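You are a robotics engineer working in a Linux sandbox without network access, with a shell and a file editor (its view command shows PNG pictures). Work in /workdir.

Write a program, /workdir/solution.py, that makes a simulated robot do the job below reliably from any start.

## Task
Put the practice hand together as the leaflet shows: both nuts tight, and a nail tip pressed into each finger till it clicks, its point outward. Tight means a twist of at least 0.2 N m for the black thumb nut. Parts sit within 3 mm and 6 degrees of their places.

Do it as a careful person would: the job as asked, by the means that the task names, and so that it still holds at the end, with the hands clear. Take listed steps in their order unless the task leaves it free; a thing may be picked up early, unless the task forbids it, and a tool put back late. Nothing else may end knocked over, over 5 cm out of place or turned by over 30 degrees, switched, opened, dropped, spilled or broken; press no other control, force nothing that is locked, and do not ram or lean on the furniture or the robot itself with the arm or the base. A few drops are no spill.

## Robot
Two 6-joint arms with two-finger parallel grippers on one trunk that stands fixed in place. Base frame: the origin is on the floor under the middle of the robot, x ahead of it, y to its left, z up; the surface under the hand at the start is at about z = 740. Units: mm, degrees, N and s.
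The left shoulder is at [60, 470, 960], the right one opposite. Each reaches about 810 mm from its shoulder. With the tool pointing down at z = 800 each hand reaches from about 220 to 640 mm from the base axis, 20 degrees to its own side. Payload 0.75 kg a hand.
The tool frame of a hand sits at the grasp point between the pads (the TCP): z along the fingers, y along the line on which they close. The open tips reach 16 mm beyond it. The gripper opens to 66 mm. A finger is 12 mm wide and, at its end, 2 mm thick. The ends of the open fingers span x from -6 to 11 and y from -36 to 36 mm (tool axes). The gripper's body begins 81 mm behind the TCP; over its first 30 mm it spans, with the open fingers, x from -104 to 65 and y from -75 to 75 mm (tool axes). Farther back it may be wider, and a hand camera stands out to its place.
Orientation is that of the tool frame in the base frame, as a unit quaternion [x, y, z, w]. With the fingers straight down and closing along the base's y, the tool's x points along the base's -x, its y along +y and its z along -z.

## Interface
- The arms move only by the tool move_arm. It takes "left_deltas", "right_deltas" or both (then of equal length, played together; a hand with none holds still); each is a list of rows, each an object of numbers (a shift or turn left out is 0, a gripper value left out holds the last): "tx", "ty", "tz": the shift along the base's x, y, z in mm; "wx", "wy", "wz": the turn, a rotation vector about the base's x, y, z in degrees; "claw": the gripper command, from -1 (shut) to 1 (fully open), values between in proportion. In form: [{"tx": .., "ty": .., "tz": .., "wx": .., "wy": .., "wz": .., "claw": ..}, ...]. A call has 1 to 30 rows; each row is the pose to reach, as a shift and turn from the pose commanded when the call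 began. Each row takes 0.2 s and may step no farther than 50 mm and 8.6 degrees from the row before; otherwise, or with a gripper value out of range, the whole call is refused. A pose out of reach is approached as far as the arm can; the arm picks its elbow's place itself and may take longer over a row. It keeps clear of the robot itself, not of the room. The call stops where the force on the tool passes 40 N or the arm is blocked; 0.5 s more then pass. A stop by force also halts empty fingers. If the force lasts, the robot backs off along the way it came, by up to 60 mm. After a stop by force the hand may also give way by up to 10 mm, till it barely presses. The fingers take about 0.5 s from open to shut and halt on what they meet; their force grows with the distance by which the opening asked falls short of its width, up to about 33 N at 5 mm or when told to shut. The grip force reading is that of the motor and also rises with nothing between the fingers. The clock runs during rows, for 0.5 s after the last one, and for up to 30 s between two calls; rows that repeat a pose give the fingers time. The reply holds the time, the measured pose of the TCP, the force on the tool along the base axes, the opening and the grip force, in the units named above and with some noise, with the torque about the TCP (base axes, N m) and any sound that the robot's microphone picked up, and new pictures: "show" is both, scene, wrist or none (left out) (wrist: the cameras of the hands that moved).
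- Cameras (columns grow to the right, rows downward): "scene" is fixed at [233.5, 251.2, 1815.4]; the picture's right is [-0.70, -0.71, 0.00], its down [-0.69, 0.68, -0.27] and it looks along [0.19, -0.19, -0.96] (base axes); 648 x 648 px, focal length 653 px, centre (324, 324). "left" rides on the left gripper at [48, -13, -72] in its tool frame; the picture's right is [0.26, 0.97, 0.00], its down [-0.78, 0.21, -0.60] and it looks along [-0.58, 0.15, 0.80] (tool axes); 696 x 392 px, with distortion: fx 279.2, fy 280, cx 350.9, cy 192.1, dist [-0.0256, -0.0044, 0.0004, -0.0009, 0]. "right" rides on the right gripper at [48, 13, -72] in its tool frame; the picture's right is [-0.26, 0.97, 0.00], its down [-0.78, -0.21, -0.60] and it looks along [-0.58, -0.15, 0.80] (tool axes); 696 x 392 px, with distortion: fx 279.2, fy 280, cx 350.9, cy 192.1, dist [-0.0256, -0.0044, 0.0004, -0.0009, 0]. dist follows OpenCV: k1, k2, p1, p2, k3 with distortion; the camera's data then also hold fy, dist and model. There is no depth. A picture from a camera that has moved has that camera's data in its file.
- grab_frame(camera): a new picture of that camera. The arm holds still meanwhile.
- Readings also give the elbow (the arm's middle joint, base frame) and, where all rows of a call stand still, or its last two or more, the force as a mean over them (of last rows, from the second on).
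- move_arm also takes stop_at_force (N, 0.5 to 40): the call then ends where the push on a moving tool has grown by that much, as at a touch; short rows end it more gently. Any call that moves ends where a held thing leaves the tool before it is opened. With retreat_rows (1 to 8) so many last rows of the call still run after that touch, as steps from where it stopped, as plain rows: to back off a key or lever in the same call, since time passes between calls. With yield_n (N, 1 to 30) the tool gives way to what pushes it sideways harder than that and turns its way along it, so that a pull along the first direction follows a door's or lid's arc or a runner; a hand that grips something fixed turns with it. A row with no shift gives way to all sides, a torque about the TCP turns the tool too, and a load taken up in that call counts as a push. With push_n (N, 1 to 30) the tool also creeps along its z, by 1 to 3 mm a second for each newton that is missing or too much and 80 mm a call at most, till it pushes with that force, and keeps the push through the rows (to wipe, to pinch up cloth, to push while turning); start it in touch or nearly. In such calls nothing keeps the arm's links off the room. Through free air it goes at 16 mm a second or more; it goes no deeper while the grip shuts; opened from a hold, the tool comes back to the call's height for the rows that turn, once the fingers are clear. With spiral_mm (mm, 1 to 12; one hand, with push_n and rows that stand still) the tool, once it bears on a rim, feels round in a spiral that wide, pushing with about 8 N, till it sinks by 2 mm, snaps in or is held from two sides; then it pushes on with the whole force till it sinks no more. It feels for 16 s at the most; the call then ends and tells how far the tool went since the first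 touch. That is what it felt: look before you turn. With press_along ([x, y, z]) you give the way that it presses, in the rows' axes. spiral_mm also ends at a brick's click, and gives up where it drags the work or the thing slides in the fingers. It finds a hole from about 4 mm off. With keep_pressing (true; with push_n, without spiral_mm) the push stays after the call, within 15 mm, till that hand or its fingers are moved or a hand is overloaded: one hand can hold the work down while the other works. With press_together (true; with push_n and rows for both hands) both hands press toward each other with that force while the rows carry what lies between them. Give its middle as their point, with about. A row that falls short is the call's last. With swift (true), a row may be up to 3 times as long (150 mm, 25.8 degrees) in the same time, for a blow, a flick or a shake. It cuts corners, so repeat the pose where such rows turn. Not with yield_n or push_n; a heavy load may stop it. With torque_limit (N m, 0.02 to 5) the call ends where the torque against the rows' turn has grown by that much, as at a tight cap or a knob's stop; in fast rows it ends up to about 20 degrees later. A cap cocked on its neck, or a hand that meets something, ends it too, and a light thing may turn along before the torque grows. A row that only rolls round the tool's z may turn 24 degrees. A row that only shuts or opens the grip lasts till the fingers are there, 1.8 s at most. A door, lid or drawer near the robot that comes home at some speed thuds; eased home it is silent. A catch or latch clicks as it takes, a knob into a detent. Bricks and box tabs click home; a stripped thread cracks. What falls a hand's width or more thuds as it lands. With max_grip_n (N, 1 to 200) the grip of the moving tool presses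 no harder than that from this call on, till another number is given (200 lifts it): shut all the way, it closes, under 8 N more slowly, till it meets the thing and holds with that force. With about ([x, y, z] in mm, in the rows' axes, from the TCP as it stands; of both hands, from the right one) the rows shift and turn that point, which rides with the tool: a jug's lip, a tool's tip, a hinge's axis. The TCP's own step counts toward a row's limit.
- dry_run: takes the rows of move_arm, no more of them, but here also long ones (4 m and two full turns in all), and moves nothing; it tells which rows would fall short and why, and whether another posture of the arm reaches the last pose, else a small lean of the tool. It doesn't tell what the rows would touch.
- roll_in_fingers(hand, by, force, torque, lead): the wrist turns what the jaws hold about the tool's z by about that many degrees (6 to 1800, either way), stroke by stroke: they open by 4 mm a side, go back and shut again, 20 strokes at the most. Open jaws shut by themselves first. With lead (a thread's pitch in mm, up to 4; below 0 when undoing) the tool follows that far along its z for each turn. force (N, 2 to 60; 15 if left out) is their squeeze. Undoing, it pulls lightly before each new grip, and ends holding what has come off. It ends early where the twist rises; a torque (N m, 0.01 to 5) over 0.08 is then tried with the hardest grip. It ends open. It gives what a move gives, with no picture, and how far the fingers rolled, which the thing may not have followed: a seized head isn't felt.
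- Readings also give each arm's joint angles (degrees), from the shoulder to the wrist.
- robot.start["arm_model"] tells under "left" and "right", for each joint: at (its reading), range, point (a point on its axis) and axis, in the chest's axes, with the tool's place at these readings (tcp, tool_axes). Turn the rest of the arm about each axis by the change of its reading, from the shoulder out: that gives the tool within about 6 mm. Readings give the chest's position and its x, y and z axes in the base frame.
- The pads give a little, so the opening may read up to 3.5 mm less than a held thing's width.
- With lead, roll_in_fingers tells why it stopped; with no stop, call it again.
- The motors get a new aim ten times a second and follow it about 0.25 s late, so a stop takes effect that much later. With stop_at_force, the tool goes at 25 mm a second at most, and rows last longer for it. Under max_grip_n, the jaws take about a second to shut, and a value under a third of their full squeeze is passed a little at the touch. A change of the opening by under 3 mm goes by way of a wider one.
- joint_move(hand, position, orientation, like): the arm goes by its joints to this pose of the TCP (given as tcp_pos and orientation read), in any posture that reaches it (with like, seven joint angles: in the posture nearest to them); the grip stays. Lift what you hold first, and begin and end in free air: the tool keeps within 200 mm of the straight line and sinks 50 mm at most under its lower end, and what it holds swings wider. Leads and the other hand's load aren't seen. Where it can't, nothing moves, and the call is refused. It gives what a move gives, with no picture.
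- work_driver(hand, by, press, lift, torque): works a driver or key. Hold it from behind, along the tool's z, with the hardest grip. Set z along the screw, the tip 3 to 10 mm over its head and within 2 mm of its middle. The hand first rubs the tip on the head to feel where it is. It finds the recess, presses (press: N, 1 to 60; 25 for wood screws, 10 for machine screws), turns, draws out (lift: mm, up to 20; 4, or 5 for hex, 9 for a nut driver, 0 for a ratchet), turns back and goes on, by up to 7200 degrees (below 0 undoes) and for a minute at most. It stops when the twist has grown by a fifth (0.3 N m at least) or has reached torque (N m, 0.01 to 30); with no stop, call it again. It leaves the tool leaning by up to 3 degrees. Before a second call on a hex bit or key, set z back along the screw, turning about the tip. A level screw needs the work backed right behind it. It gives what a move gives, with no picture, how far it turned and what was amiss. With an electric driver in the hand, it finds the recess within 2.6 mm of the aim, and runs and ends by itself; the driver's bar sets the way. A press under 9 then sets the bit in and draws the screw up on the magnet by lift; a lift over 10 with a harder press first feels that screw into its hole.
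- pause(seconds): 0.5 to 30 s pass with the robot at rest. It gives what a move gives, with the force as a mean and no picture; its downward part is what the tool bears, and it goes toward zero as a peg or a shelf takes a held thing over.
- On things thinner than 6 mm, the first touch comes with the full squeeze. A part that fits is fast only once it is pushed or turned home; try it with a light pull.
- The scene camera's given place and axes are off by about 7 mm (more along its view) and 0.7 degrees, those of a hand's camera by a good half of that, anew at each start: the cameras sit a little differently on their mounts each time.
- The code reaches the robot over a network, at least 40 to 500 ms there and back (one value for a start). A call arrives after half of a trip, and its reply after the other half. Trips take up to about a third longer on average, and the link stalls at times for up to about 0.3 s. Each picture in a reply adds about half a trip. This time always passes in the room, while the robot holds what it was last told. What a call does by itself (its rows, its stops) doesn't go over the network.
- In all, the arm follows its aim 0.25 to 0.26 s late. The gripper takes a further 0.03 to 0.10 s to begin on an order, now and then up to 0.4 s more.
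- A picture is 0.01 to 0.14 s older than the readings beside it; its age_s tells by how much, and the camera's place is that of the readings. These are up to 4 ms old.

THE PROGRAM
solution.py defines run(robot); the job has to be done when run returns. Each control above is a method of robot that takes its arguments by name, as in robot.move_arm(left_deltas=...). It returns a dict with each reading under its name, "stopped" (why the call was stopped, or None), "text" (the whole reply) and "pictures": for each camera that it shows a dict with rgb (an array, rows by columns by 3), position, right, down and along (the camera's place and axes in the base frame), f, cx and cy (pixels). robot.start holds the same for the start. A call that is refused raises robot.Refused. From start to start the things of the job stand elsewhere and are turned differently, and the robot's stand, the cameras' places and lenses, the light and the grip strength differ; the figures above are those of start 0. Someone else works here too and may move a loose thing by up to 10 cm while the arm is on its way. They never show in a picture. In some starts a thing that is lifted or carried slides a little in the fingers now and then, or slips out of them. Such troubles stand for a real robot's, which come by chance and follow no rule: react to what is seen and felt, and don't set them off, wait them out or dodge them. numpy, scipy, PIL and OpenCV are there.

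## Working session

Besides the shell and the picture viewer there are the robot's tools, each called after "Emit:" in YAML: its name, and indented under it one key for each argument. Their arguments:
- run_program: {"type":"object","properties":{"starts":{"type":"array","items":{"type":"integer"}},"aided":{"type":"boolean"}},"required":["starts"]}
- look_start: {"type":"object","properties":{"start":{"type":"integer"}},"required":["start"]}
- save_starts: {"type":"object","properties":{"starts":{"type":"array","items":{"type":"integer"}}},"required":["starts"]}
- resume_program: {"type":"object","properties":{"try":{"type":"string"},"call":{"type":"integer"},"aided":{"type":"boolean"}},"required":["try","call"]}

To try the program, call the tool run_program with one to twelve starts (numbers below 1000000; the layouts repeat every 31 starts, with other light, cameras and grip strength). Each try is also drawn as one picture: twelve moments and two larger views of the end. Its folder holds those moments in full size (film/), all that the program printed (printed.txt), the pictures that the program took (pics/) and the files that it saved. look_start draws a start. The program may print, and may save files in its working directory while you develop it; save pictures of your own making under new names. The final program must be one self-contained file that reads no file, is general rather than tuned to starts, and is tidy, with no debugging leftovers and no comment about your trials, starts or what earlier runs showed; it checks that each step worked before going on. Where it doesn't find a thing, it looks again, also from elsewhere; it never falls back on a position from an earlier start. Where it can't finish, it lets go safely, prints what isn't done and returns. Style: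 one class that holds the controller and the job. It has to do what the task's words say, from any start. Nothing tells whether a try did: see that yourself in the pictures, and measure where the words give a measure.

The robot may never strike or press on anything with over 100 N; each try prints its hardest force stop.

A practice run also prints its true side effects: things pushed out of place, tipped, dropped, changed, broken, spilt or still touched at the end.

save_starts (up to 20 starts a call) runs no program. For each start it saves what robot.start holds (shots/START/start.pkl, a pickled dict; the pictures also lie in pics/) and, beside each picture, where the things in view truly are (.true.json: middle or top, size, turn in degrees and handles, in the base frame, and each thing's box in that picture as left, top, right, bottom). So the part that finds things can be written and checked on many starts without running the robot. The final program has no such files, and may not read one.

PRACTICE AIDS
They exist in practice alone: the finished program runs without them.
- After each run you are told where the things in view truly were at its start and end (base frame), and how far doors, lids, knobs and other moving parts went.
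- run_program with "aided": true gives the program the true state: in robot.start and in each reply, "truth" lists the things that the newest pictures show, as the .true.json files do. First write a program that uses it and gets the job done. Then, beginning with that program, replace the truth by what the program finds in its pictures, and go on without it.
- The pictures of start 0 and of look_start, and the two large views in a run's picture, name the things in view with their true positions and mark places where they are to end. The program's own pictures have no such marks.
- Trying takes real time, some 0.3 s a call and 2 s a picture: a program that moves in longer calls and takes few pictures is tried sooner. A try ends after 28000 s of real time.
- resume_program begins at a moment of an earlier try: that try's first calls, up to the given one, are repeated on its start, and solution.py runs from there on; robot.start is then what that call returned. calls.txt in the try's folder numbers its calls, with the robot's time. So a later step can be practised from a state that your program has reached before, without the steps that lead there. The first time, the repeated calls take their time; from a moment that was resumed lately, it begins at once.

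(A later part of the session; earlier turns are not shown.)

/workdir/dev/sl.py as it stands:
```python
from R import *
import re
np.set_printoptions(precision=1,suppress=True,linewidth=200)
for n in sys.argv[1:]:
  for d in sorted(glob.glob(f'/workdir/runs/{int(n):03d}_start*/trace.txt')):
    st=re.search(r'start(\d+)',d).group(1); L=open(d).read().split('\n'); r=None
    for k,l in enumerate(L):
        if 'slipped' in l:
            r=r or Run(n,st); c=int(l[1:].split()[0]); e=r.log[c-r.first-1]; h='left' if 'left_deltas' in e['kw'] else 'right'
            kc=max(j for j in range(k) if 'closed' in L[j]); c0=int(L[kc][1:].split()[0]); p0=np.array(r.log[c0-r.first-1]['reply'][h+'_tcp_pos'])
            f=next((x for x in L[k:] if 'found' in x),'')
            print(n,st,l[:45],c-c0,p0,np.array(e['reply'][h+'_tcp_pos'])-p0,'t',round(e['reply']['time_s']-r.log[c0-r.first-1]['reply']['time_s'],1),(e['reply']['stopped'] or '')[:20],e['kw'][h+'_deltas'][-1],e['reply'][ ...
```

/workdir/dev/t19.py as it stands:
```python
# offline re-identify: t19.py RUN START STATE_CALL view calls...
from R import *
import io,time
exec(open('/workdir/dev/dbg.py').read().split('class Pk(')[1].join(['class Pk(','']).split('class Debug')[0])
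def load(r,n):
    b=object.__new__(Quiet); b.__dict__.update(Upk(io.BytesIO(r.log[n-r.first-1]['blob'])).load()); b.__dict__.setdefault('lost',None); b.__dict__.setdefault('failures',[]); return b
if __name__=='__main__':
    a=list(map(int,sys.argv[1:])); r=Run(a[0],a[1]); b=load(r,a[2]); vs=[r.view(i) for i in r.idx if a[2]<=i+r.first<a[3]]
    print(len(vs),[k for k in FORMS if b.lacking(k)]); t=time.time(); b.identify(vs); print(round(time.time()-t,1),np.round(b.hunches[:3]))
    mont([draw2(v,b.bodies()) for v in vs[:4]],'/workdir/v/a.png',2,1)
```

```bash
cd /workdir/dev; cat p5_plan.py p7_choose.py
```

```text
# ---------------------------------------------------------------- the leaflet's steps and the grips

def leaflet_steps():
    """Each step seats a part on the rest or on an earlier step's part, from `entry` mm above its seat.

    `mouth` is the point of the part that has to meet its mate. It slides on till it is `stop` mm above its seat.
    """
    def step(name, kind, seat, entry, base=None, mouth=0.0, stop=0.0):
        return Record(name=name, kind=kind, seat=seat, entry=entry, base=base, mouth=np.array([mouth, 0, 0]),
                      stop=stop, part=None)

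    risers = [step(f'{name} riser', 'riser', flat(*stud, 12), 63.5) for name, stud in zip(('rear', 'front'), STUDS)]
    bolster = step('bolster', 'bolster', flat(82, 10, 12, 90), 11.5)
    palm = step('palm shell', 'palm', flat(-46, 10, 30), 45.5, mouth=-14)
    dome = step('domed shell', 'dome', flat(-46, 10, 48), 27.5, mouth=-14)
    nuts = [step(f'{name} nut', 'nut', flat(*stud, 62), 13.5, stop=6.5) for name, stud in zip(('rear', 'front'), STUDS)]
    fingers, nails = [], []
    for (x, y, yaw), name, kind in zip(
            PEGS, ('thumb', 'index finger', 'middle finger', 'ring finger', 'little finger'),
            ('thumb', 'medium finger', 'long finger', 'medium finger', 'short finger')):
        half = FINGERS[kind][0] / 2
        fingers.append(step(name, kind, flat(x, y, 10, yaw) @ flat(half - 10, 0, 0), 7.5, palm, mouth=10 - half))
        nails.append(step(f'nail of the {name}', 'nail', flat(half - 12, 0, 11.2), 6, fingers[-1]))
    return risers + [bolster, palm] + fingers + [dome] + nuts + nails


# Place and width of what the rest can be pulled by.
HANDLES = [((*POST, 24), 27.8), ((*STUDS[0], 24), 5.9)] + [((*pin, 16), 5.9) for pin in PINS]
# Where the jaws' tips may pinch a part: point, direction along the jaws, width, and cost.
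PINCHES = {
    'riser': [((0, 0, z), yaw, 28, cost) for yaw in range(0, 180, 15) for z, cost in ((8, 0), (13, 0.8))],
    'nut': [((0, 0, z), yaw, 25.5, cost) for yaw in range(0, 180, 15) for z, cost in ((6, 0), (10, 1))],
    'bolster': [((x, 0, 14), 0, 48, abs(x) / 40) for x in (0, -22, 22, -45, 45)],
    'palm': [((x, 2.6, z), 0, 43.2, abs(x) / 40 + cost) for x in (0, -20, 22, -40) for z, cost in ((12.5, 0), (14, 1))],
    'dome': [((x, 0, z), 0, 58, z - 1.5 + cost) for x, cost in ((-40, 0), (-48, 0.6)) for z in (1.5, 2.5, 3.5)],
    **{kind: [((10 - length / 2, 0, 3.5), 0, 13.2, 0), ((6 - length / 2, 0, 3.5), 0, 13.2, 0.4),
              ((tang + 10 - length / 2, 0, 7.5), 0, width, 0.3), ((length / 2 - 32, 0, 7), 0, width, 0.4),
              ((tang + 10 - length / 2, 0, 9.5), 0, width, 1.5)]
       for kind, (length, width, tang) in FINGERS.items()},
    'nail': [((0.8, 0, 0.5), 0, 14, 0)],
    'rest': [(place, yaw, width, 0) for place, width in HANDLES for yaw in range(0, 180, 30)],
}


@lru_cache(None)
def grips_for(kind):
    """All grips on an upright part: tool poses in its frame, widths, costs, and further costs at its seat."""
    leans = (0, -10, 10, -18, 18, -25, 25, -31, 31, -37, 37, 43)
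    cants = (0, -9, 9, -18, 18, -27, 27) if kind in FINGERS else (0, -9, 9, -16, 16) if kind == 'bolster' else (0,)
    rows, nail = [], kind == 'nail'
    for point, yaw, width, cost in PINCHES[kind]:
        overhang = abs(point[0] + FINGERS[kind][0] / 2 - 10) / 12 if kind in FINGERS else 0
        rows += [(pose(point, tool_axes(yaw + flip, lean, cant)) @ pose(-TIP), width,
                  cost + (lean / (15 if nail else 23 if lean > 0 else 28)) ** 2 + abs(cant) / 6 + 2 * (nail and not flip),
                  OUT_OF_REACH if cant or kind == 'dome' and abs(lean) > 20 else overhang)
                 for flip in (0, 180) for lean in leans for cant in cants if width > 14 or not cant]
    floor = PLATE_TOP + 1 if kind == 'rest' else FORMS[kind].points[:, 2].min()
    rows = [row for row in rows if all(
        carry(frame, form.points)[:, 2].min() > floor and
        (kind == 'rest' or gap((form, frame), (FORMS[kind], pose()), 0) > -0.3)
        for form, frame in gripper_bodies(row[0], row[1] + 1))]
    return Record(**dict(zip(('tools', 'widths', 'costs', 'seating'), map(np.array, zip(*rows)))))


def righting(kind, frame, cant):
    """Grips on a toppled part that are canted so much, and the attitude that the opposite cant gives it."""
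    form, grips = FORMS[kind], grips_for(kind)
    axis = unit(np.cross(UP, frame[2, :3]) * [1, kind in ROUND, 0])
    closing = grips.tools[:, :3, 1]
    usable = (abs(closing[:, 2]) * cant < 0.1) & (grips.widths > 14)
    if kind in ROUND:
        usable = abs(closing @ axis) > 0.99
    tools = pose(form.middle, turn(axis * (tilt_of(frame) - cant))) @ pose(-form.middle) @ grips.tools[usable]
    return (Record(tools=tools, widths=grips.widths[usable], costs=grips.costs[usable], seating=grips.seating[usable]),
            grounded(form, turn(axis * (2 * cant - tilt_of(frame)))))


def resting(kind):
    """The pose in which a part lies on level ground, the right way up."""
    return grounded(FORMS[kind], NOSE_DOWN if kind == 'nail' else rx(0))


def grounded(form, attitude):
    return pose(-UP * (form.points @ attitude[2]).min(), attitude)


def turns_of(kind):
    """The turns that leave a part looking the same."""
    return np.array([flat(0, 0, 0, yaw) for yaw in range(0, 360, SYMMETRY.get(kind, 360))])


def pull_arc(handle, heading):
    """The poses that the rest takes, in its own frame, as a handle is pulled along a heading that turns with it."""
    offset, pull = np.multiply(handle, [1, 1, 0]), rz(heading)[:, 0] * PULL_STRIDE
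    spin = np.cross(offset, pull)[2] / (FRICTION_RADIUS ** 2 + offset @ offset) / RAD
    stride = pose(offset + pull, rz(spin)) @ pose(-offset)
    return [np.linalg.matrix_power(stride, count) for count in range(11)]


def pull_effort(starts, ends):
    """About how many pulls it takes to get the rest from some poses to others."""
    cosine = np.clip((starts[..., :2, 0] * ends[..., :2, 0]).sum(axis=-1), -1, 1)
    return np.hypot(norm((starts - ends)[..., :2, 3], axis=-1), 200 * np.arccos(cosine)) / 100


def plate_gaps(rests, points):
    """How near the plate comes to a set of points, for each of many poses of the rest."""
    local = (points[:, :2] - rests[..., None, :2, 3]) @ rests[..., :2, :2]
    return norm(np.maximum(abs(local) - PLATE_SIZE / 2, 0), axis=-1).min(axis=-1)


def footprint(form):
    """Points spread over a body as seen from above, in its own frame."""
    return form.middle + form.half * [(x, y, 0) for x in np.linspace(-1, 1, 7) for y in (-1, 0, 1)]


FRICTION_RADIUS, PULL_STRIDE = 115, 14
PULLS = np.array([[pull_arc(place, heading) for heading in range(0, 360, 30)] for place, _ in HANDLES])
REST_PLACES = np.array([flat(x, y, 0, yaw) for x in range(-110, 51, 10) for y in range(-40, 91, 10)
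                        for yaw in range(0, 360, 10)])
# The tool on a nut's seat while it screws the nut down, and how far it turns either way.
SCREWING, STROKE = pose(UP * 22, DOWN), 150
SPOTS = np.array([flat(x, y, 0, yaw) for x in range(-125, 126, 25) for y in range(-525, 526, 25)
                  for yaw in range(0, 360, 30)])

# Where a tool goes, in its own axes, to see a seat past the part that it holds.
ASIDES = [pose(shift) for shift in ((-42, 0, 0), (-15, 70, -12), (-15, -70, -12), (-90, 0, -25), (45, 0, -25))]
NAIL_ASIDES = [pose((-26, 0, -height), ry(-pitch)) for height in (20, 30) for pitch in (0, 8, 14)]
# Where an arm looks first: point on its half of the mat, distance, heading of the camera, opening of the jaws.
SURVEY = [(-120, 440, 300, 0, 66), (-150, 340, 280, -20, 20), (-70, 200, 290, -40, 66), (-70, 90, 280, -130, 20),
          (-160, 100, 310, -190, 20), (90, 0, 310, -190, 20), (170, 40, 310, -190, 20), (100, 220, 290, -50, 20),
          (50, 360, 290, -120, 20), (0, 510, 310, -110, 20), (130, 470, 310, -180, 20), (230, 350, 290, -190, 66)]

    # ------------------------------------------------------------ choosing grips and places

    def seat_of(self, step):
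        """Where a step's part belongs now."""
        if step.base is None:
            return self.rest.pose @ step.seat
        return (step.base.part.pose if step.base.part else self.seat_of(step.base)) @ step.seat

    def free_spots(self, thing, kept_clear=()):
        """Poses in which a part can be put down flat, with room for the jaws round it."""
        taken = [carry(frame, form.points) for form, frame in self.bodies(thing) + list(kept_clear)]
        room = cv2.distanceTransform(vacancy(self.mat, taken), cv2.DIST_L2, 3) * CELL
        spots = SPOTS[::12] if thing.kind in ROUND else SPOTS
        points = footprint(thing.form) @ spots[:, :2, :3].transpose(0, 2, 1) + spots[:, None, :2, 3]
        room = sample(room, (points - MAP_CORNER) / CELL).min(axis=1)
        on_mat = (abs(points) < MAT_SIZE / 2 - 4).all(axis=(1, 2))
        beside = ((abs(points) > [-1, MAT_SIZE[1] / 2 + 16]) & (abs(points) < [175, TABLE_SIDE - 60])).all(axis=(1, 2))
        chosen = self.dice.permutation(np.nonzero((on_mat | beside) & (room > 16))[0])[:500]
        spots = self.mat @ spots[chosen]
        spots[beside[chosen], 2, 3] = TABLE_TOP
        spots = spots @ resting(thing.kind)
        perches = [rider.pose @ flat(45, y, 14) for rider in self.riders() for y in (-20, 20)
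                   if (rider.kind, thing.kind) == ('dome', 'nut')]
        return np.array([*spots, *perches]), np.r_[np.maximum(40 - room[chosen], 0) / 50, np.ones(len(perches))]

    def awkwardness(self, rests):
        """What the nuts and the nails would cost the arms, with a margin, for each of many poses of the rest."""
        total, margin = 0, pose([6, 0, 16])
        for step in self.steps:
            seats = (margin @ rests @ inverse(self.rest.pose) @ self.seat_of(step))[..., None, :, :]
            if step.kind == 'nut':
                costs = [strain(arm, seats @ turns_of('bolster') @ SCREWING) for arm in self.arms]
            elif step.kind == 'nail':
                grips = grips_for('nail')
                tipping = np.maximum(-(inverse(self.mat) @ seats)[..., 0, 3] - MAT_SIZE[0] / 2 - 10, 0) / 5
                costs = [strain(arm, seats @ grips.tools) + strain(arm, self.mat @ HOLDER_PLACES[2] @ grips.tools) +
                         grips.costs + tipping for arm in self.arms]
            else:
                continue
            total += np.interp(np.min(costs, axis=(0, -1)), (0, 6, OUT_OF_REACH, 200), (0, 6, 12, 100))
        return total

    def leeway(self, rests):
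        """How much room poses of the rest leave to the nails' holders, the mat's front edge and the leaflet."""
        local = inverse(self.mat) @ rests
        back = local[..., 0, 3] + abs(local[..., 0, :2]) @ PLATE_SIZE / 2
        return np.min([plate_gaps(local, np.array([place[:3, 3] for place in HOLDER_PLACES[:2]])) - 30,
                       local[..., 0, 3] + MAT_SIZE[0] / 2 - 35, TABLE_BACK - 25 - back], axis=0)

    def plan_drag(self, leniency):
        """The next pull of the rest toward a place within reach, or None if it is near enough."""
        here, places = self.rest.pose, self.mat @ REST_PLACES
        places = places[self.leeway(places) > 3]
        costs = self.awkwardness(places) + pull_effort(here, places) / 2
        target = places[costs.argmin()]
        self.say('DRAG', self.where(here)[[0, 1, 3]].round(), self.awkwardness(here).round(1), self.where(target)[[0, 1, 3]].round(), self.awkwardness(target).round(1))  #D
        if self.awkwardness(here) < costs.min() + leniency and self.leeway(here) > -12:
            return None
        pulls = PULLS.reshape(-1, *PULLS.shape[2:])
        firsts = here @ pulls
        seconds = firsts[:, :, None, None] @ pulls[:, ::2]
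        least = min(self.leeway(here), 0) - 0.1
        handles = np.repeat([[*place, 1] for place, _ in HANDLES], PULLS.shape[1], axis=0)[:, None, :, None]
        barred = []
        for legs in (firsts, seconds):
            stretch = [norm((legs @ handles)[..., :2, 0] - arm.shoulder[:2], axis=-1) for arm in self.arms]
            too_far = np.maximum.accumulate(stretch, axis=-1).min(axis=0) > 690 - 25 * min(self.mishaps, 3)
            barred.append(too_far | (np.minimum.accumulate(self.leeway(legs), axis=-1) < least))
        lengths = np.arange(pulls.shape[1])
        costs = 3 * pull_effort(seconds, target) + OUT_OF_REACH * barred[1] + (lengths / 12 + 0.4 * (lengths > 0))[::2]
        costs += (OUT_OF_REACH * (barred[0] | (lengths == 0)) + lengths / 12)[..., None, None]
        shortlist = np.argsort(costs, axis=None)[:600]
        first, length, second, more = (index[:, None] for index in np.unravel_index(shortlist, costs.shape))
        ways = np.hstack([firsts[first, np.minimum(lengths, length)],
                          seconds[first, length, second, np.minimum(lengths[:seconds.shape[3]], more)]])
        things = [thing for thing in self.things if thing.kind not in ('rest', 'nail') and not thing.step]
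        gaps = np.array([plate_gaps(ways, carry(thing.pose, footprint(thing.form))) for thing in things])
        hits = gaps < np.minimum(gaps[..., :1] - 1, 14) + (gaps[..., :1] < 1)
        best = (costs.flat[shortlist] + hits.any(axis=2).sum(axis=0)).argmin()
        way = ways[best, :length[best, 0] + 1]
        return Record(way=way, handle=handles[first[best, 0], 0, :3, 0], swept=ways[best, ::2],
                      in_the_way=[thing for thing, hit in zip(things, hits) if hit[best, :len(way)].any()])

    def crowding(self, tool, width, ignored):
        """What it costs to have the jaws round a part here, for want of room."""
        room = self.clearance(tool, min(width + 5, WIDE_OPEN), None, ignored)
        return OUT_OF_REACH if room < 0 else max(3 - room, 0) / 6

    def plan(self, thing, step=None, kept_clear=(), cant=30):
        """The first move of the easiest way for a part to its seat, or without a step to any free spot.

        Where no single grip will do, the part is put down and gripped anew, twice at most.
        """
        grips, turns = grips_for(thing.kind), turns_of(thing.kind)
        spots, spot_costs = self.free_spots(thing, kept_clear) if thing.kind != 'nail' else (turns[:0], [])
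        toppled = tilt_of(thing.pose) > 55 and thing.kind != 'nail'
        if toppled:
            grips, attitude = righting(thing.kind, thing.pose, cant)
            step, spots = None, spots @ attitude
        seats = self.seat_of(step) @ turns if step else turns[:0]
        frames = np.concatenate([[thing.pose], seats, spots])
        at_seat, at_spot = slice(1, 1 + len(seats)), slice(1 + len(seats), None)
        tools = frames[None] @ grips.tools[:, None]
        raised = tools.copy()
        raised[..., 2, 3] += 25
        raised[:, at_seat, 2, 3] += step.entry - 15 if step else 0
        costs = np.array([np.maximum(strain(arm, tools), strain(arm, raised)) for arm in self.arms])
        costs[..., at_seat] += grips.seating[:, None]
        costs[..., 0] += 1 + tools[:, 0, 2, 2] + self.dice.random(costs.shape[:2]) * min(self.mishaps, 3) / 6
        for failed in self.failures:
            if failed.thing.kind == thing.kind:
                unlike = norm((grips.tools - failed.grip) @ pose(TIP, 15 * rx(0)), axis=(1, 2))
                costs[..., 0] += 0.8 * np.exp(-(unlike / 8) ** 2)
        checked, ignored = set(), [thing] + ([step.base.part] if step and step.kind == 'nail' else [])
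        while len(checked) < 300:
            to_go = np.r_[OUT_OF_REACH, np.zeros(len(seats)), np.add(spot_costs, OUT_OF_REACH * bool(step))]
            for legs in range(3):
                onward = costs + to_go
                totals = costs + (grips.costs + onward.min(axis=2))[..., None]
                if totals[..., 0].min() < RELAY_COST * (legs + 1):
                    break
                to_go[at_spot] = np.minimum(to_go[at_spot], totals.min(axis=(0, 1))[at_spot] + spot_costs + RELAY_COST)
            hand, row = np.unravel_index(totals[..., 0].argmin(), totals.shape[:2])
            column, cost = onward[hand, row].argmin(), totals[hand, row, 0]
            if cost >= OUT_OF_REACH:
                break
            needed = {(row, 0), (row, column)}
            if step and column > len(seats):
                next_grip = np.unravel_index(totals[..., column].argmin(), totals.shape[:2])
                needed |= {(next_grip[1], column), (next_grip[1], onward[next_grip].argmin())}
            extra = {pair: self.crowding(tools[pair], grips.widths[pair[0]], ignored) for pair in needed - checked}
            if sum(extra.values()) < min(0.01 + len(checked) / 20, 5):
                return Record(cost=cost, arm=self.arms[hand], thing=thing, grip=grips.tools[row], ignored=ignored,
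                              width=grips.widths[row], goal=frames[column],
                              turn=turns[column - 1] if column <= len(seats) else None)
            for (row, column), cost in extra.items():
                costs[:, row, column] += cost
            checked |= needed
        return self.plan(thing, None, kept_clear, 0) if toppled and cant else Record(cost=OUT_OF_REACH, thing=thing)
```

```bash
cd /workdir/dev; cat p3_models.py; cat mk.sh e15.py tb.sh tr.sh
```

```text
# ---------------------------------------------------------------- the things and their places
# A part's own frame has its origin in the middle of its underside and x toward the fingertips.

TABLE_TOP, MAT_TOP = 740.0, 746.0
MAT_SIZE, GRID_SIZE, GRID_CELLS = np.array([298.0, 778.5]), np.array([277.2, 757.6]), (14, 38)
TABLE_FRONT, TABLE_BACK, TABLE_SIDE = -200, 215, 640
LEAFLET_FOOT = [(x, y, 0) for x in (205, 400) for y in (-235, 365)]
PLATE_SIZE, PLATE_TOP = np.array([241.7, 179.6]), 12
STUDS, PINS, POST = [(-93, 10), (-27, 10)], [(82, -40), (82, 60)], (-2, -70)
PEGS = [(7, -36, -50), (59, -33, -15), (59, -11, -4.5), (59, 11, 5), (59, 33, 16.5)]
# Length, width and length of the white tang.
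FINGERS = {'thumb': (82.5, 22, 36), 'long finger': (105.5, 19.2, 24), 'medium finger': (93.5, 18.3, 24),
           'short finger': (80.5, 16.2, 24)}


def circle(radius, x=0.0, y=0.0, sides=24):
    angles = np.arange(sides) * 2 * np.pi / sides
    return np.c_[x + radius * np.cos(angles), y + radius * np.sin(angles)]


def oblong(length, width, x=0.0, y=0.0, yaw=0.0):
    corners = np.array([[1, 1], [-1, 1], [-1, -1], [1, -1]]) * [length / 2, width / 2]
    return corners @ rz(yaw)[:2, :2].T + [x, y]


def prism(plan, *heights):
    return np.vstack([np.c_[plan, np.full(len(plan), z)] for z in heights])


def block(length, width, height, bevel):
    return np.vstack([prism(oblong(length, width), bevel, height - bevel),
                      prism(oblong(length - 2 * bevel, width - 2 * bevel), 0, height)])


def hole(plan, height):
    return HOLE, np.vstack([prism(plan, height + 0.02), np.r_[plan.mean(axis=0), height - 0.3]])


def section(x, width, low, high):
    """A finger's cross-section: a box with well rounded corners."""
    ring = circle(1, sides=16) @ rz(11.25)[:2, :2]
    ring = np.sign(ring) * (abs(ring) / ring.max()) ** 0.62
    return np.c_[np.full(16, x), ring * [width / 2, (high - low) / 2] + [0, (high + low) / 2]]


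def finger_shape(length, width, tang):
    root, tip, bed = -length / 2, length / 2, 0.93 * width
    return shape((SKIN, np.vstack([section(root + tang, width, 0, 17.8), section(tip - 25, bed, 0, 14),
                                   section(tip - 22.5, bed, 0, 11.2)])),
                 (SKIN, np.vstack([section(tip - 24, bed, 0, 11.2), section(tip - 9, 0.98 * bed, 0, 11.2),
                                   section(tip - 3, 0.78 * bed, 0.4, 11.1), section(tip, 0.38 * bed, 0.8, 11.1)])),
                 (WHITE, prism(oblong(tang + 1, 13.2, root + (tang + 1) / 2), 0, 8.1)),
                 hole(oblong(12.4, 4.3, root + 10), 8.1), hole(oblong(8.2, 3.0, tip - 12.5), 11.2))


def shell_pieces(top, *levels):
    """The outline and holes that both shells share, from (height, inset) levels."""
    wrist, hand = [], []
    for z, inset in levels:
        wrist += [prism(circle(10 - inset, x, y, 12), z) for x in (-59.1, -25) for y in (-18.3, 18.3)]
        hand += [prism(circle(10 - inset, 58.8, y, 12), z) for y in (-36.3, 36.3)]
        hand += [[(x, y - inset * np.sign(y), z) for x, y in
                  ((-31.4, 28.3), (5, 43.7), (17, 46.3), (-30.7, -28.3), (-4.6, -43.3), (5.4, -46.3))]]
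    return [(SKIN, np.vstack(wrist)), (SKIN, np.vstack(hand))] + [hole(circle(3.35, x, 0, 12), top) for x in (-47, 19)]


def nail_shape():
    """The origin is where the peg leaves the shell."""
    half = np.array([[-9.2, 1.2], [-7, 5.6], [-4, 6.9], [3, 7], [9, 6.7], [14, 5.3], [18, 2.7], [19.5, 0.7]])
    plan = np.vstack([half, half * [1, -1]])
    return shape((RED, np.vstack([prism(plan, 0, 2.7), prism(plan * [0.7, 0.3] + [1, 0], 4)])),
                 (RED, prism(oblong(8, 3), -6, 0.5)))


def disc_shape(tint, *tiers):
    """A bored stack of discs, each given as radius, bottom and top."""
    bore = circle(3.3, sides=12)
    return shape(*[(tint, prism(circle(radius), *heights)) for radius, *heights in tiers],
                 hole(bore, tiers[0][2]), (HOLE, -hole(bore, 0)[1]))


MAT = shape((BLUE, prism(oblong(*MAT_SIZE), -6, 0)))
HOLDER = shape((WHITE, prism(oblong(19.3, 10.4, 1.4), -12, -0.1)))
HOLDER_PLACES = [flat(-44.7, -150 - 50 * index, 12, 180) for index in range(5)]
FORMS = {
    'rest': shape((WHITE, block(*PLATE_SIZE, PLATE_TOP, 1.7)), (PURPLE, prism(circle(13.9, *POST), 12, 39)),
                  *[(STEEL, prism(circle(2.95, *place, 12), 12, 75)) for place in STUDS],
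                  *[(STEEL, prism(circle(2.95, *place, 12), 12, 23.2)) for place in PINS]),
    'palm': shape(*shell_pieces(18.1, (0, 2.3), (2, 0), (10, 0)), (SKIN, prism(oblong(104.2, 43.2, -13, 2.6), 5, 18.1)),
                  *[(WHITE, prism(oblong(12, 4, *peg), 10, 16.8)) for peg in PEGS]),
    'dome': shape(*shell_pieces(14, (0, 0.2), (7.5, 0.2), (11, 1.7), (14, 6.7))),
    'bolster': shape((PURPLE, block(135.5, 47.9, 28, 1.4))),
    **{name: finger_shape(*size) for name, size in FINGERS.items()},
    'riser': disc_shape(WHITE, (14.05, 0, 18)),
    'nut': disc_shape(BLACK, (12.75, 4.1, 13), (7.5, 0, 4.5)),
    'nail': nail_shape(),
}
ROUND = ('riser', 'nut')
NOSE_DOWN = ry(21)
# The sides on which each kind can lie, the right one first.
SIDES = {kind: [rx(0)] for kind in FORMS}
SIDES.update({kind: [rx(0), rx(90), rx(-90), rx(180)] for kind in FINGERS})
SIDES.update({kind: [rx(0), ry(90)] for kind in ROUND}, nail=[rx(0), NOSE_DOWN, ry(-40), rx(46), rx(-46), rx(180)])
SYMMETRY = {'riser': 15, 'nut': 15, 'bolster': 180}

# The gripper in its tool frame. A jaw's y counts from the inside of its tip.
TIP = np.array([2.8, 0.0, 16.0])
BLADE = np.array([[x, y, 16] for x in (-1.9, 7.6) for y in (0.15, 2.3)] +
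                 [[x, y, -38] for x in (-21.1, 19.6) for y in (5.4, 23.5)])
JAW_BASE = np.vstack([BLADE[4:], [[x, y, z] for x, z in ((25.7, -44.4), (29, -49), (29.4, -55), (23, -70), (-36, -80))
                                  for y in (7.5, 25)]])
JAWS = [(shape((JAW, BLADE * [1, side, 1])), side) for side in (1, -1)]
JAW_BASES = [(shape((JAW, JAW_BASE * [1, side, 1])), side) for side in (1, -1)]
GRIPPER = shape((JAW, prism(oblong(169, 150, -19.5), -125, -81)), (JAW, prism(oblong(52, 72, 57), -105, -60)))
GRIPPER_HULL = np.vstack([GRIPPER.points, prism(oblong(40, 80), 20)])


def jaw_bodies(tool, opening, pieces):
    return [(form, tool @ pose([0, side * opening / 2, 0])) for form, side in pieces]


def gripper_bodies(tool, opening):
    return jaw_bodies(tool, opening, JAWS + JAW_BASES) + [(GRIPPER, tool)]
#!/bin/bash
cd /workdir; cat dev/p[0-9]*.py dev/dbg.py "$@" > solution.py; python3 -m py_compile solution.py; date
def run(robot): guarded(robot,lambda b:b.assemble())
#!/bin/bash
# troubles per start
for d in /workdir/runs/$(printf %03d $1)_start*; do echo "${d##*_start}: $(grep -E 'TROUBLE' $d/trace.txt | sed -E 's/^\[([0-9]+) [0-9]+\] TROUBLE (the )?/\1 /' | cut -c1-60 | awk '{n=$1; $1=""; if($0==l)c++; else {if(l!="")printf "%s%s%s; ",f,l,(c>1?" x"c:""); l=$0;c=1;f=n}} END{printf "%s%s%s",f,l,(c>1?" x"c:"")}')"; done
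#!/bin/bash
# tr.sh RUN START FROM TO [grep -v pattern]
awk -v a=$3 -v b=$4 '{n=substr($1,2)+0; if(n>=a&&n<=b)print}' /workdir/runs/$(printf %03d $1)_start$2/trace.txt | sed -E 's/^(.* track [^]]*\]) \[.*/\1/; s/^\[([0-9]+) [0-9]+\]/\1/' | grep -Ev "${5:-XXXX}" | cut -c1-${W:-150}
```

```bash
cd /workdir; ls runs/029_start40 | head -20; cat dev/dbg.py; cat dev/c5.py | head -40; cat dev/t38.py | head -40
```

```text
calls.txt
film
film.png
log.pkl
pics
printed.txt
solution.py
trace.txt


import pickle, time, io, zlib, base64
np.set_printoptions(precision=2,suppress=True,linewidth=250)
RESUME=None
class Proxy:
    def __init__(s,robot,b): s.robot=robot; s.b=b; s.start=robot.start; s.Refused=robot.Refused
    def __getattr__(s,name):
        def f(**kw):
            b=s.b; b.snap()
            r=getattr(s.robot,name)(**kw)
            b.log.append(dict(control=name,kw={k:(v[-1:]+[len(v)] if 'deltas' in k else v) for k,v in kw.items()},reply={k:v for k,v in r.items() if k!='pictures'},pics=list(r.get('pictures',{})),before=b.state() if r.get('pictures') else None,aims=[getattr(a,'aim',None) for a in b.arms]))
            extra=[l for l in r['text'].split('\n') if not l.startswith(('left_','right_','chest','time_s','left joints','right joints','stopped','truth','picture','stops so')) and l.strip()]
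            if extra and name!='grab_frame': b.say('  TEXT',*[e.replace('approached as far as the arm can','') for e in extra])
            return r
        return f
class Pk(pickle.Pickler):
    def persistent_id(s,o):
        if isinstance(o,Record):
            for k,v in FORMS.items():
                if o is v: return k
class Upk(pickle.Unpickler):
    def persistent_load(s,k): return FORMS[k]
class Debug(HandBuilder):
    def __init__(self,robot):
        self.log=[]; self.lines=[]; self.t0=time.time(); self.first=0
        if RESUME:
            self.first,self.st,blob,aims=pickle.loads(zlib.decompress(base64.b85decode(RESUME)))
            self.__dict__.update(Upk(io.BytesIO(blob)).load()); self.robot=Proxy(robot,self)
            for a in self.arms:
                p=self.st['pictures'][a.name]; a.maps=lens_maps(dict(p,rgb=np.zeros(p['rgb'],np.uint8)))
            for a,m in zip(self.arms,aims): a.aim=m
            self.note(robot.start)
        else:
            self.st={k:v for k,v in robot.start.items() if k!='pictures'}; self.st['pictures']={h:dict(p,rgb=p['rgb'].shape) for h,p in robot.start['pictures'].items()}
            super().__init__(Proxy(robot,self))
    def say(self,*a):
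        self.lines.append(f"[{self.first+len(self.log)} {self.reply['time_s']:.0f}] "+' '.join(' '.join(str(x).split()).replace('[ ','[').replace(' ]',']') for x in a))
    def where(self,T): return np.r_[T[:3,3],yaw_of(T),tilt_of(T)].round(1)
    def snap(self):
        if not self.log: return
        if self.log[-1]['pics']: self.log[-1]['after']=self.state()
        maps=[a.maps for a in self.arms]
        for a in self.arms: a.maps=None
        f=io.BytesIO(); Pk(f).dump({k:v for k,v in self.__dict__.items() if k not in('robot','log','lines','t0','first','st','reply','views')})
        for a,m in zip(self.arms,maps): a.maps=m
        self.log[-1]['blob']=f.getvalue()
    def state(self):
        return dict(mat=self.mat,errors=[a.errors.copy() for a in self.arms],gains=[a.gains.copy() for a in self.arms],mounts=[a.mount for a in self.arms],
            things=[(t.kind,t.pose.copy(),t.spread.copy(),t.step and t.step.name,[a.name for a in self.arms if a.held is t]) for t in self.things])
    def dump(self):
        self.snap()
        if self.log: self.log[-1]['after']=self.state()
        pickle.dump(dict(start=self.st,log=self.log,first=self.first),open('log.pkl','wb')); open('trace.txt','w').write('\n'.join(self.lines)+'\n')
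        print('wall',round(time.time()-self.t0),'cpu',round(time.process_time()))
def guarded(robot,f):
    b=Debug(robot)
    try: f(b)
    except Exception:
        import traceback; print(traceback.format_exc()[-600:]); b.lines.append(traceback.format_exc())
    b.dump()
from V import *
import json
def truth(s):
    th={}
    for c in ['scene','left','right']:
        for t in json.load(open(f'/workdir/shots/{s}/pics/000_{c}.true.json'))['things']: th[(t['name'],tuple(t['centre']))]=t
    return list(th.values())
def matpose(s):
    n=max([t for t in truth(s) if 'nail' in t['name']],key=lambda t:t['centre'][1])
    return flat(*n['centre'][:2],740,n['yaw']+90)@flat(50,150,0)
if __name__=='__main__':
  ims=[]
  for s in range(31):
    p=pickle.load(open(f'/workdir/shots/{s}/start.pkl','rb'))['pictures']['scene']
    v=make_view(p,lens_maps(p),white_balance(p['rgb']))
    im=np.clip(overhead(v,matpose(s)@flat(0,0,0,-90),-700,750,-260,330,0,3.2)[0],0,255).astype(np.uint8)[:,:,::-1].copy()
    im[int((330-230)/3.2),::3]=(0,0,255); im[int((330+208)/3.2),::3]=(0,0,255); im[::3,int((700+650)/3.2)]=(0,0,255)
    ims.append(im)
    far=[]
    for t in truth(s):
        c=np.array(t['centre'][:2]); d=[norm(c-[60,y]) for y in(470,-470)]; k=np.argmin(d)
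        if min(d)>615 and 'rest' not in t['name']: far.append(f"{t['name'].split()[0]}:{min(d):.0f}/{abs((t['yaw']-bearing(c-[60,[470,-470][k]]))%180-90):.0f}")
    if far: print(s,*far,end=' | ')
  mont(ims,'/workdir/v/a.png',4,1,list(range(31)))
# nail tries in the finger's frame
from t19 import *
import re
np.set_printoptions(precision=1,suppress=True,linewidth=200)
rows=[]
for n in sys.argv[1:]:
  for d in sorted(glob.glob(f'/workdir/runs/{int(n):03d}_start*/trace.txt')):
    st=re.search(r'start(\d+)',d).group(1); r=None; on=False; cur=None
    for l in open(d):
        m=re.match(r'\[(\d+) (\d+)\] (.*)',l)
        if not m: continue
        t=m.group(3).strip(); V=[np.array(x.replace(',',' ').split(),float) for x in re.findall(r'\[([^]]*)\]',t)]
        if t.startswith('MOVE'): on='nail' in t; cur=None; k=0
        if not on: continue
        if t.startswith('enter'):
            r=r or Run(n,st); b=load(r,int(m.group(1))); step=next(s for s in b.steps if not s.part); S=b.seat_of(step); k+=1
            cur=dict(id=f'{n}:{st}:{m.group(1)} {step.name[12:15]}{k}',e=V[0]@S[:3,:3],a=turn_vector((inverse(S)@b.move.thing.pose)[:3,:3]),z=[],f=[],ok=0,R=S[:3,:3],k=k); rows.append(cur)
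        if t.startswith('press') and cur:
            cur['z'].append(V[1][2]); cur['f'].append(V[2][2]); cur.setdefault('p',[]).append((V[1]@cur['R'])[:2])
        if 'snap' in t and cur: cur['ok']=1
for i,c in enumerate(rows):
    if len(c.get('p',[]))>2 and (c['k']>1 or not c['ok']): print(c['ok'],c['id'][3:],int(c['a'][1]),*c['p'][:2],c['p'][-1],np.array(c['z'])[[0,1,-1]])
```

```bash
cd /workdir/dev; bash mk.sh dev/e15.py; python3 - <<'EOF'
import json
d=json.load(open('/workdir/shots/15/pics/000_scene.true.json'))
print(d.keys())
for t in d['things']:
    if 'nail' in t['name'] or 'long' in t['name']: print(t)
EOF
cat e17.py; cat t19.py; python3 sl.py 29 28 26 | tail -30
```

```text
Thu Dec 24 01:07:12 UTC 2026
dict_keys(['time_s', 'things'])
{'name': 'long practice finger', 'centre': [351.0, -432.0, 750.0], 'size': [20.0, 106.0, 18.0], 'yaw': 44.0, 'tilt': 81, 'foot_top_z': [738.0, 761.0], 'box': [503, 281, 535, 330]}
{'name': 'red nail tip', 'centre': [458.0, -180.0, 757.0], 'size': [14.0, 29.0, 10.0], 'yaw': -90.0, 'tilt': 0, 'foot_top_z': [752.0, 762.0], 'box': [375, 273, 384, 287]}
{'name': 'red nail tip', 'centre': [458.0, -230.0, 757.0], 'size': [14.0, 29.0, 10.0], 'yaw': -90.0, 'tilt': 0, 'foot_top_z': [752.0, 762.0], 'box': [401, 267, 410, 282]}
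{'name': 'red nail tip', 'centre': [458.0, -280.0, 757.0], 'size': [14.0, 29.0, 10.0], 'yaw': -90.0, 'tilt': 0, 'foot_top_z': [752.0, 762.0], 'box': [426, 261, 435, 276]}
def go(self):
    thing=[t for t in self.things if t.kind=='dome'][0]; arm=self.arms[0]
    for x,z,lean in [(-40,1.5,0),(-33,1.5,0),(-27,1.5,0),(-21,1.5,0),(-33,5,0),(-33,4,25),(-48,1.5,0),(-33,4,-25)]:
      try:
        gs=[pose((x,0,z),tool_axes(f,lean,0))@pose(-TIP) for f in (0,180)]
        g=min(gs,key=lambda g:strain(arm,thing.pose@g))
        if strain(arm,thing.pose@g)>10: self.say('NOTE skip',x,z,lean); continue
        move=Record(arm=arm,thing=thing,grip=g,width=61,ignored=[thing])
        if not self.grasp(move): self.grasp(move)
        P=thing.pose; T=arm.tool; out=[x,z,lean,arm.width,carry(inverse(P)@T,TIP).round(1)]
        self.lift(move)
        def meas():
            s=self.track_held(self.look(arm),arm); out.extend(['|',round(s or 0,2),round(tilt_of(g@thing.local),1),arm.width])
        meas()
        self.glide(arm,shifted(arm.tool,UP*70),6); meas()
        H=arm.tool
        self.travel(arm,shifted(H,[-90,-60,20])@flat(0,0,0,40)); self.travel(arm,H); meas()
        self.call('pause',seconds=10); meas()
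        self.say('NOTE',*out)
        move.goal=flat(490,400,746,yaw_of(P))
        self.glide(arm,shifted(move.goal@g,UP*70+40*move.goal[:3,0]),6)
        self.glide(arm,shifted(move.goal@g,UP*1),3); self.release(move); thing.pose=move.goal
        self.track(self.look(arm), thing, (2, 2, 0.5, 0.5, 0.5, 3))
      except RuntimeError as e:
        self.say('NOTE fail',x,z,lean,e); arm.held=None; self.hold(arm,opening=66); self.recover(); thing=self.spares('dome')[0]
def run(robot): guarded(robot,go)
# offline re-identify: t19.py RUN START STATE_CALL view calls...
from R import *
import io,time
exec(open('/workdir/dev/dbg.py').read().split('class Pk(')[1].join(['class Pk(','']).split('class Debug')[0])
def load(r,n):
    b=object.__new__(Quiet); b.__dict__.update(Upk(io.BytesIO(r.log[n-r.first-1]['blob'])).load()); b.__dict__.setdefault('lost',None); b.__dict__.setdefault('failures',[]); return b
if __name__=='__main__':
    a=list(map(int,sys.argv[1:])); r=Run(a[0],a[1]); b=load(r,a[2]); vs=[r.view(i) for i in r.idx if a[2]<=i+r.first<a[3]]
    print(len(vs),[k for k in FORMS if b.lacking(k)]); t=time.time(); b.identify(vs); print(round(time.time()-t,1),np.round(b.hunches[:3]))
    mont([draw2(v,b.bodies()) for v in vs[:4]],'/workdir/v/a.png',2,1)
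29 35 [216 394] TROUBLE the bolster slipped out of  2 [370.8 368.5 769.7] [  0.2 -15.   96.6] t 4.6 stopped in row 10 (l 30 0.0  bolster 0.97 [362.2 369.9 746.6 62.3 0.]
29 35 [767 1296] TROUBLE the nail slipped out of th 23 [ 418.  -254.8  775.1] [-58.4 270.4  59.6] t 35.1 stopped in row 10 (r 10 0.0  nail 0.86 [331. 68.3 805.6 15.6 142.]
29 42 [672 1268] TROUBLE the nail slipped out of th 2 [ 417.8 -181.   774.1] [-35.1 155.6  62.1] t 5.4 stopped in row 13 (r 14 0.0  nail 0.99 [360.3 -86.9 752.6 54.8 28.5]
29 51 [424 786] TROUBLE the dome slipped out of the 1 [450.8 359.1 765.2] [ 0.4  0.2 21.2] t 2.9 stopped in row 6 (le 6 0.0  dome 0.97 [470.7 380.7 746.3 40.1 0.5]
29 56 [228 462] TROUBLE the palm slipped out of the 6 [378.5 498.  768.1] [  -9.4 -357.8  112.6] t 13.0 stopped in row 5 (le 6 0.0  palm 0.85 [359.3 156. 758. -127. 0.1]
29 59 [69 167] TROUBLE the palm slipped out of the  2 [560.6 153.4 775.4] [-24.6 187.9  45.9] t 5.1 stopped in row 13 (l 28 0.0  palm 0.93 [539.7 344.4 759.3 -119. 10.9]
28 20 [378 667] TROUBLE the thumb slipped out of th 1 [ 627.9 -304.3  761.3] [-0.8 -0.3 17.7] t 1.8  6 0.0  thumb 0.97 [643. -275.2 741.6 96.4 2.4]
28 20 [397 710] TROUBLE the thumb slipped out of th 2 [ 629.7 -304.4  762.8] [ -56.1 -105.1   49.4] t 5.2 stopped in row 14 (r 20 0.0  thumb 0.98 [593.7 -355.6 747.4 135.4 8.5]
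26 11 [181 364] TROUBLE the riser slipped out of th 1 [529.9 486.2 763.8] [ 0.3  0.  17.9] t 2.2 stopped in row 6 (le 6 0.0  riser 0.93 [541.6 500.2 743.5 1.8 0.9]
26 11 [353 633] TROUBLE the long finger slipped out 2 [ 634.8 -378.6  761.4] [-41.5  41.3  76.4] t 4.3 stopped in row 9 (ri 30 0.0  long finger 0.97 [623.9 -351.7 743.6 120.6 9.7]
26 12 [222 414] TROUBLE the bolster slipped out of  1 [405.6 321.9 769.8] [-0.5  0.1 19.9] t 2.7 stopped in row 6 (le 6 0.0  bolster 0.98 [397.2 329.7 745.2 44.2 1.1]
26 12 [583 983] TROUBLE the dome slipped out of the 2 [564.8 194.4 767.3] [-28.1 -35.7  97.9] t 4.6 stopped in row 11 (l 19 0.0 
26 13 [253 538] TROUBLE the thumb slipped out of th 2 [ 567.6 -141.8  764.7] [-116.2  147.8   90.7] t 5.5 stopped in row 13 (r 18 0.0  thumb 0.95 [547. -41.3 745.9 -116.2 0.]
26 13 [313 681] TROUBLE the medium finger slipped o 2 [ 552.  -479.1  759.5] [ 8.  90.2 67.4] t 4.6 stopped in row 8 (ri 23 0.0  medium finger 0.97 [527.3 -455.7 757.6 -159.7 173.9]
26 38 [373 618] TROUBLE the dome slipped out of the 2 [603.2 376.8 767.2] [-234.7 -254.8   90.6] t 6.5 stopped in row 19 (l 19 0.0 
26 38 [594 1108] TROUBLE the dome slipped out of th 4 [348.3 147.2 833.2] [-11.1 104.  -40.9] t 12.8 stopped in row 18 (l 18 0.0  dome 0.88 [303.6 265.2 745.6 172.3 6.]
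```

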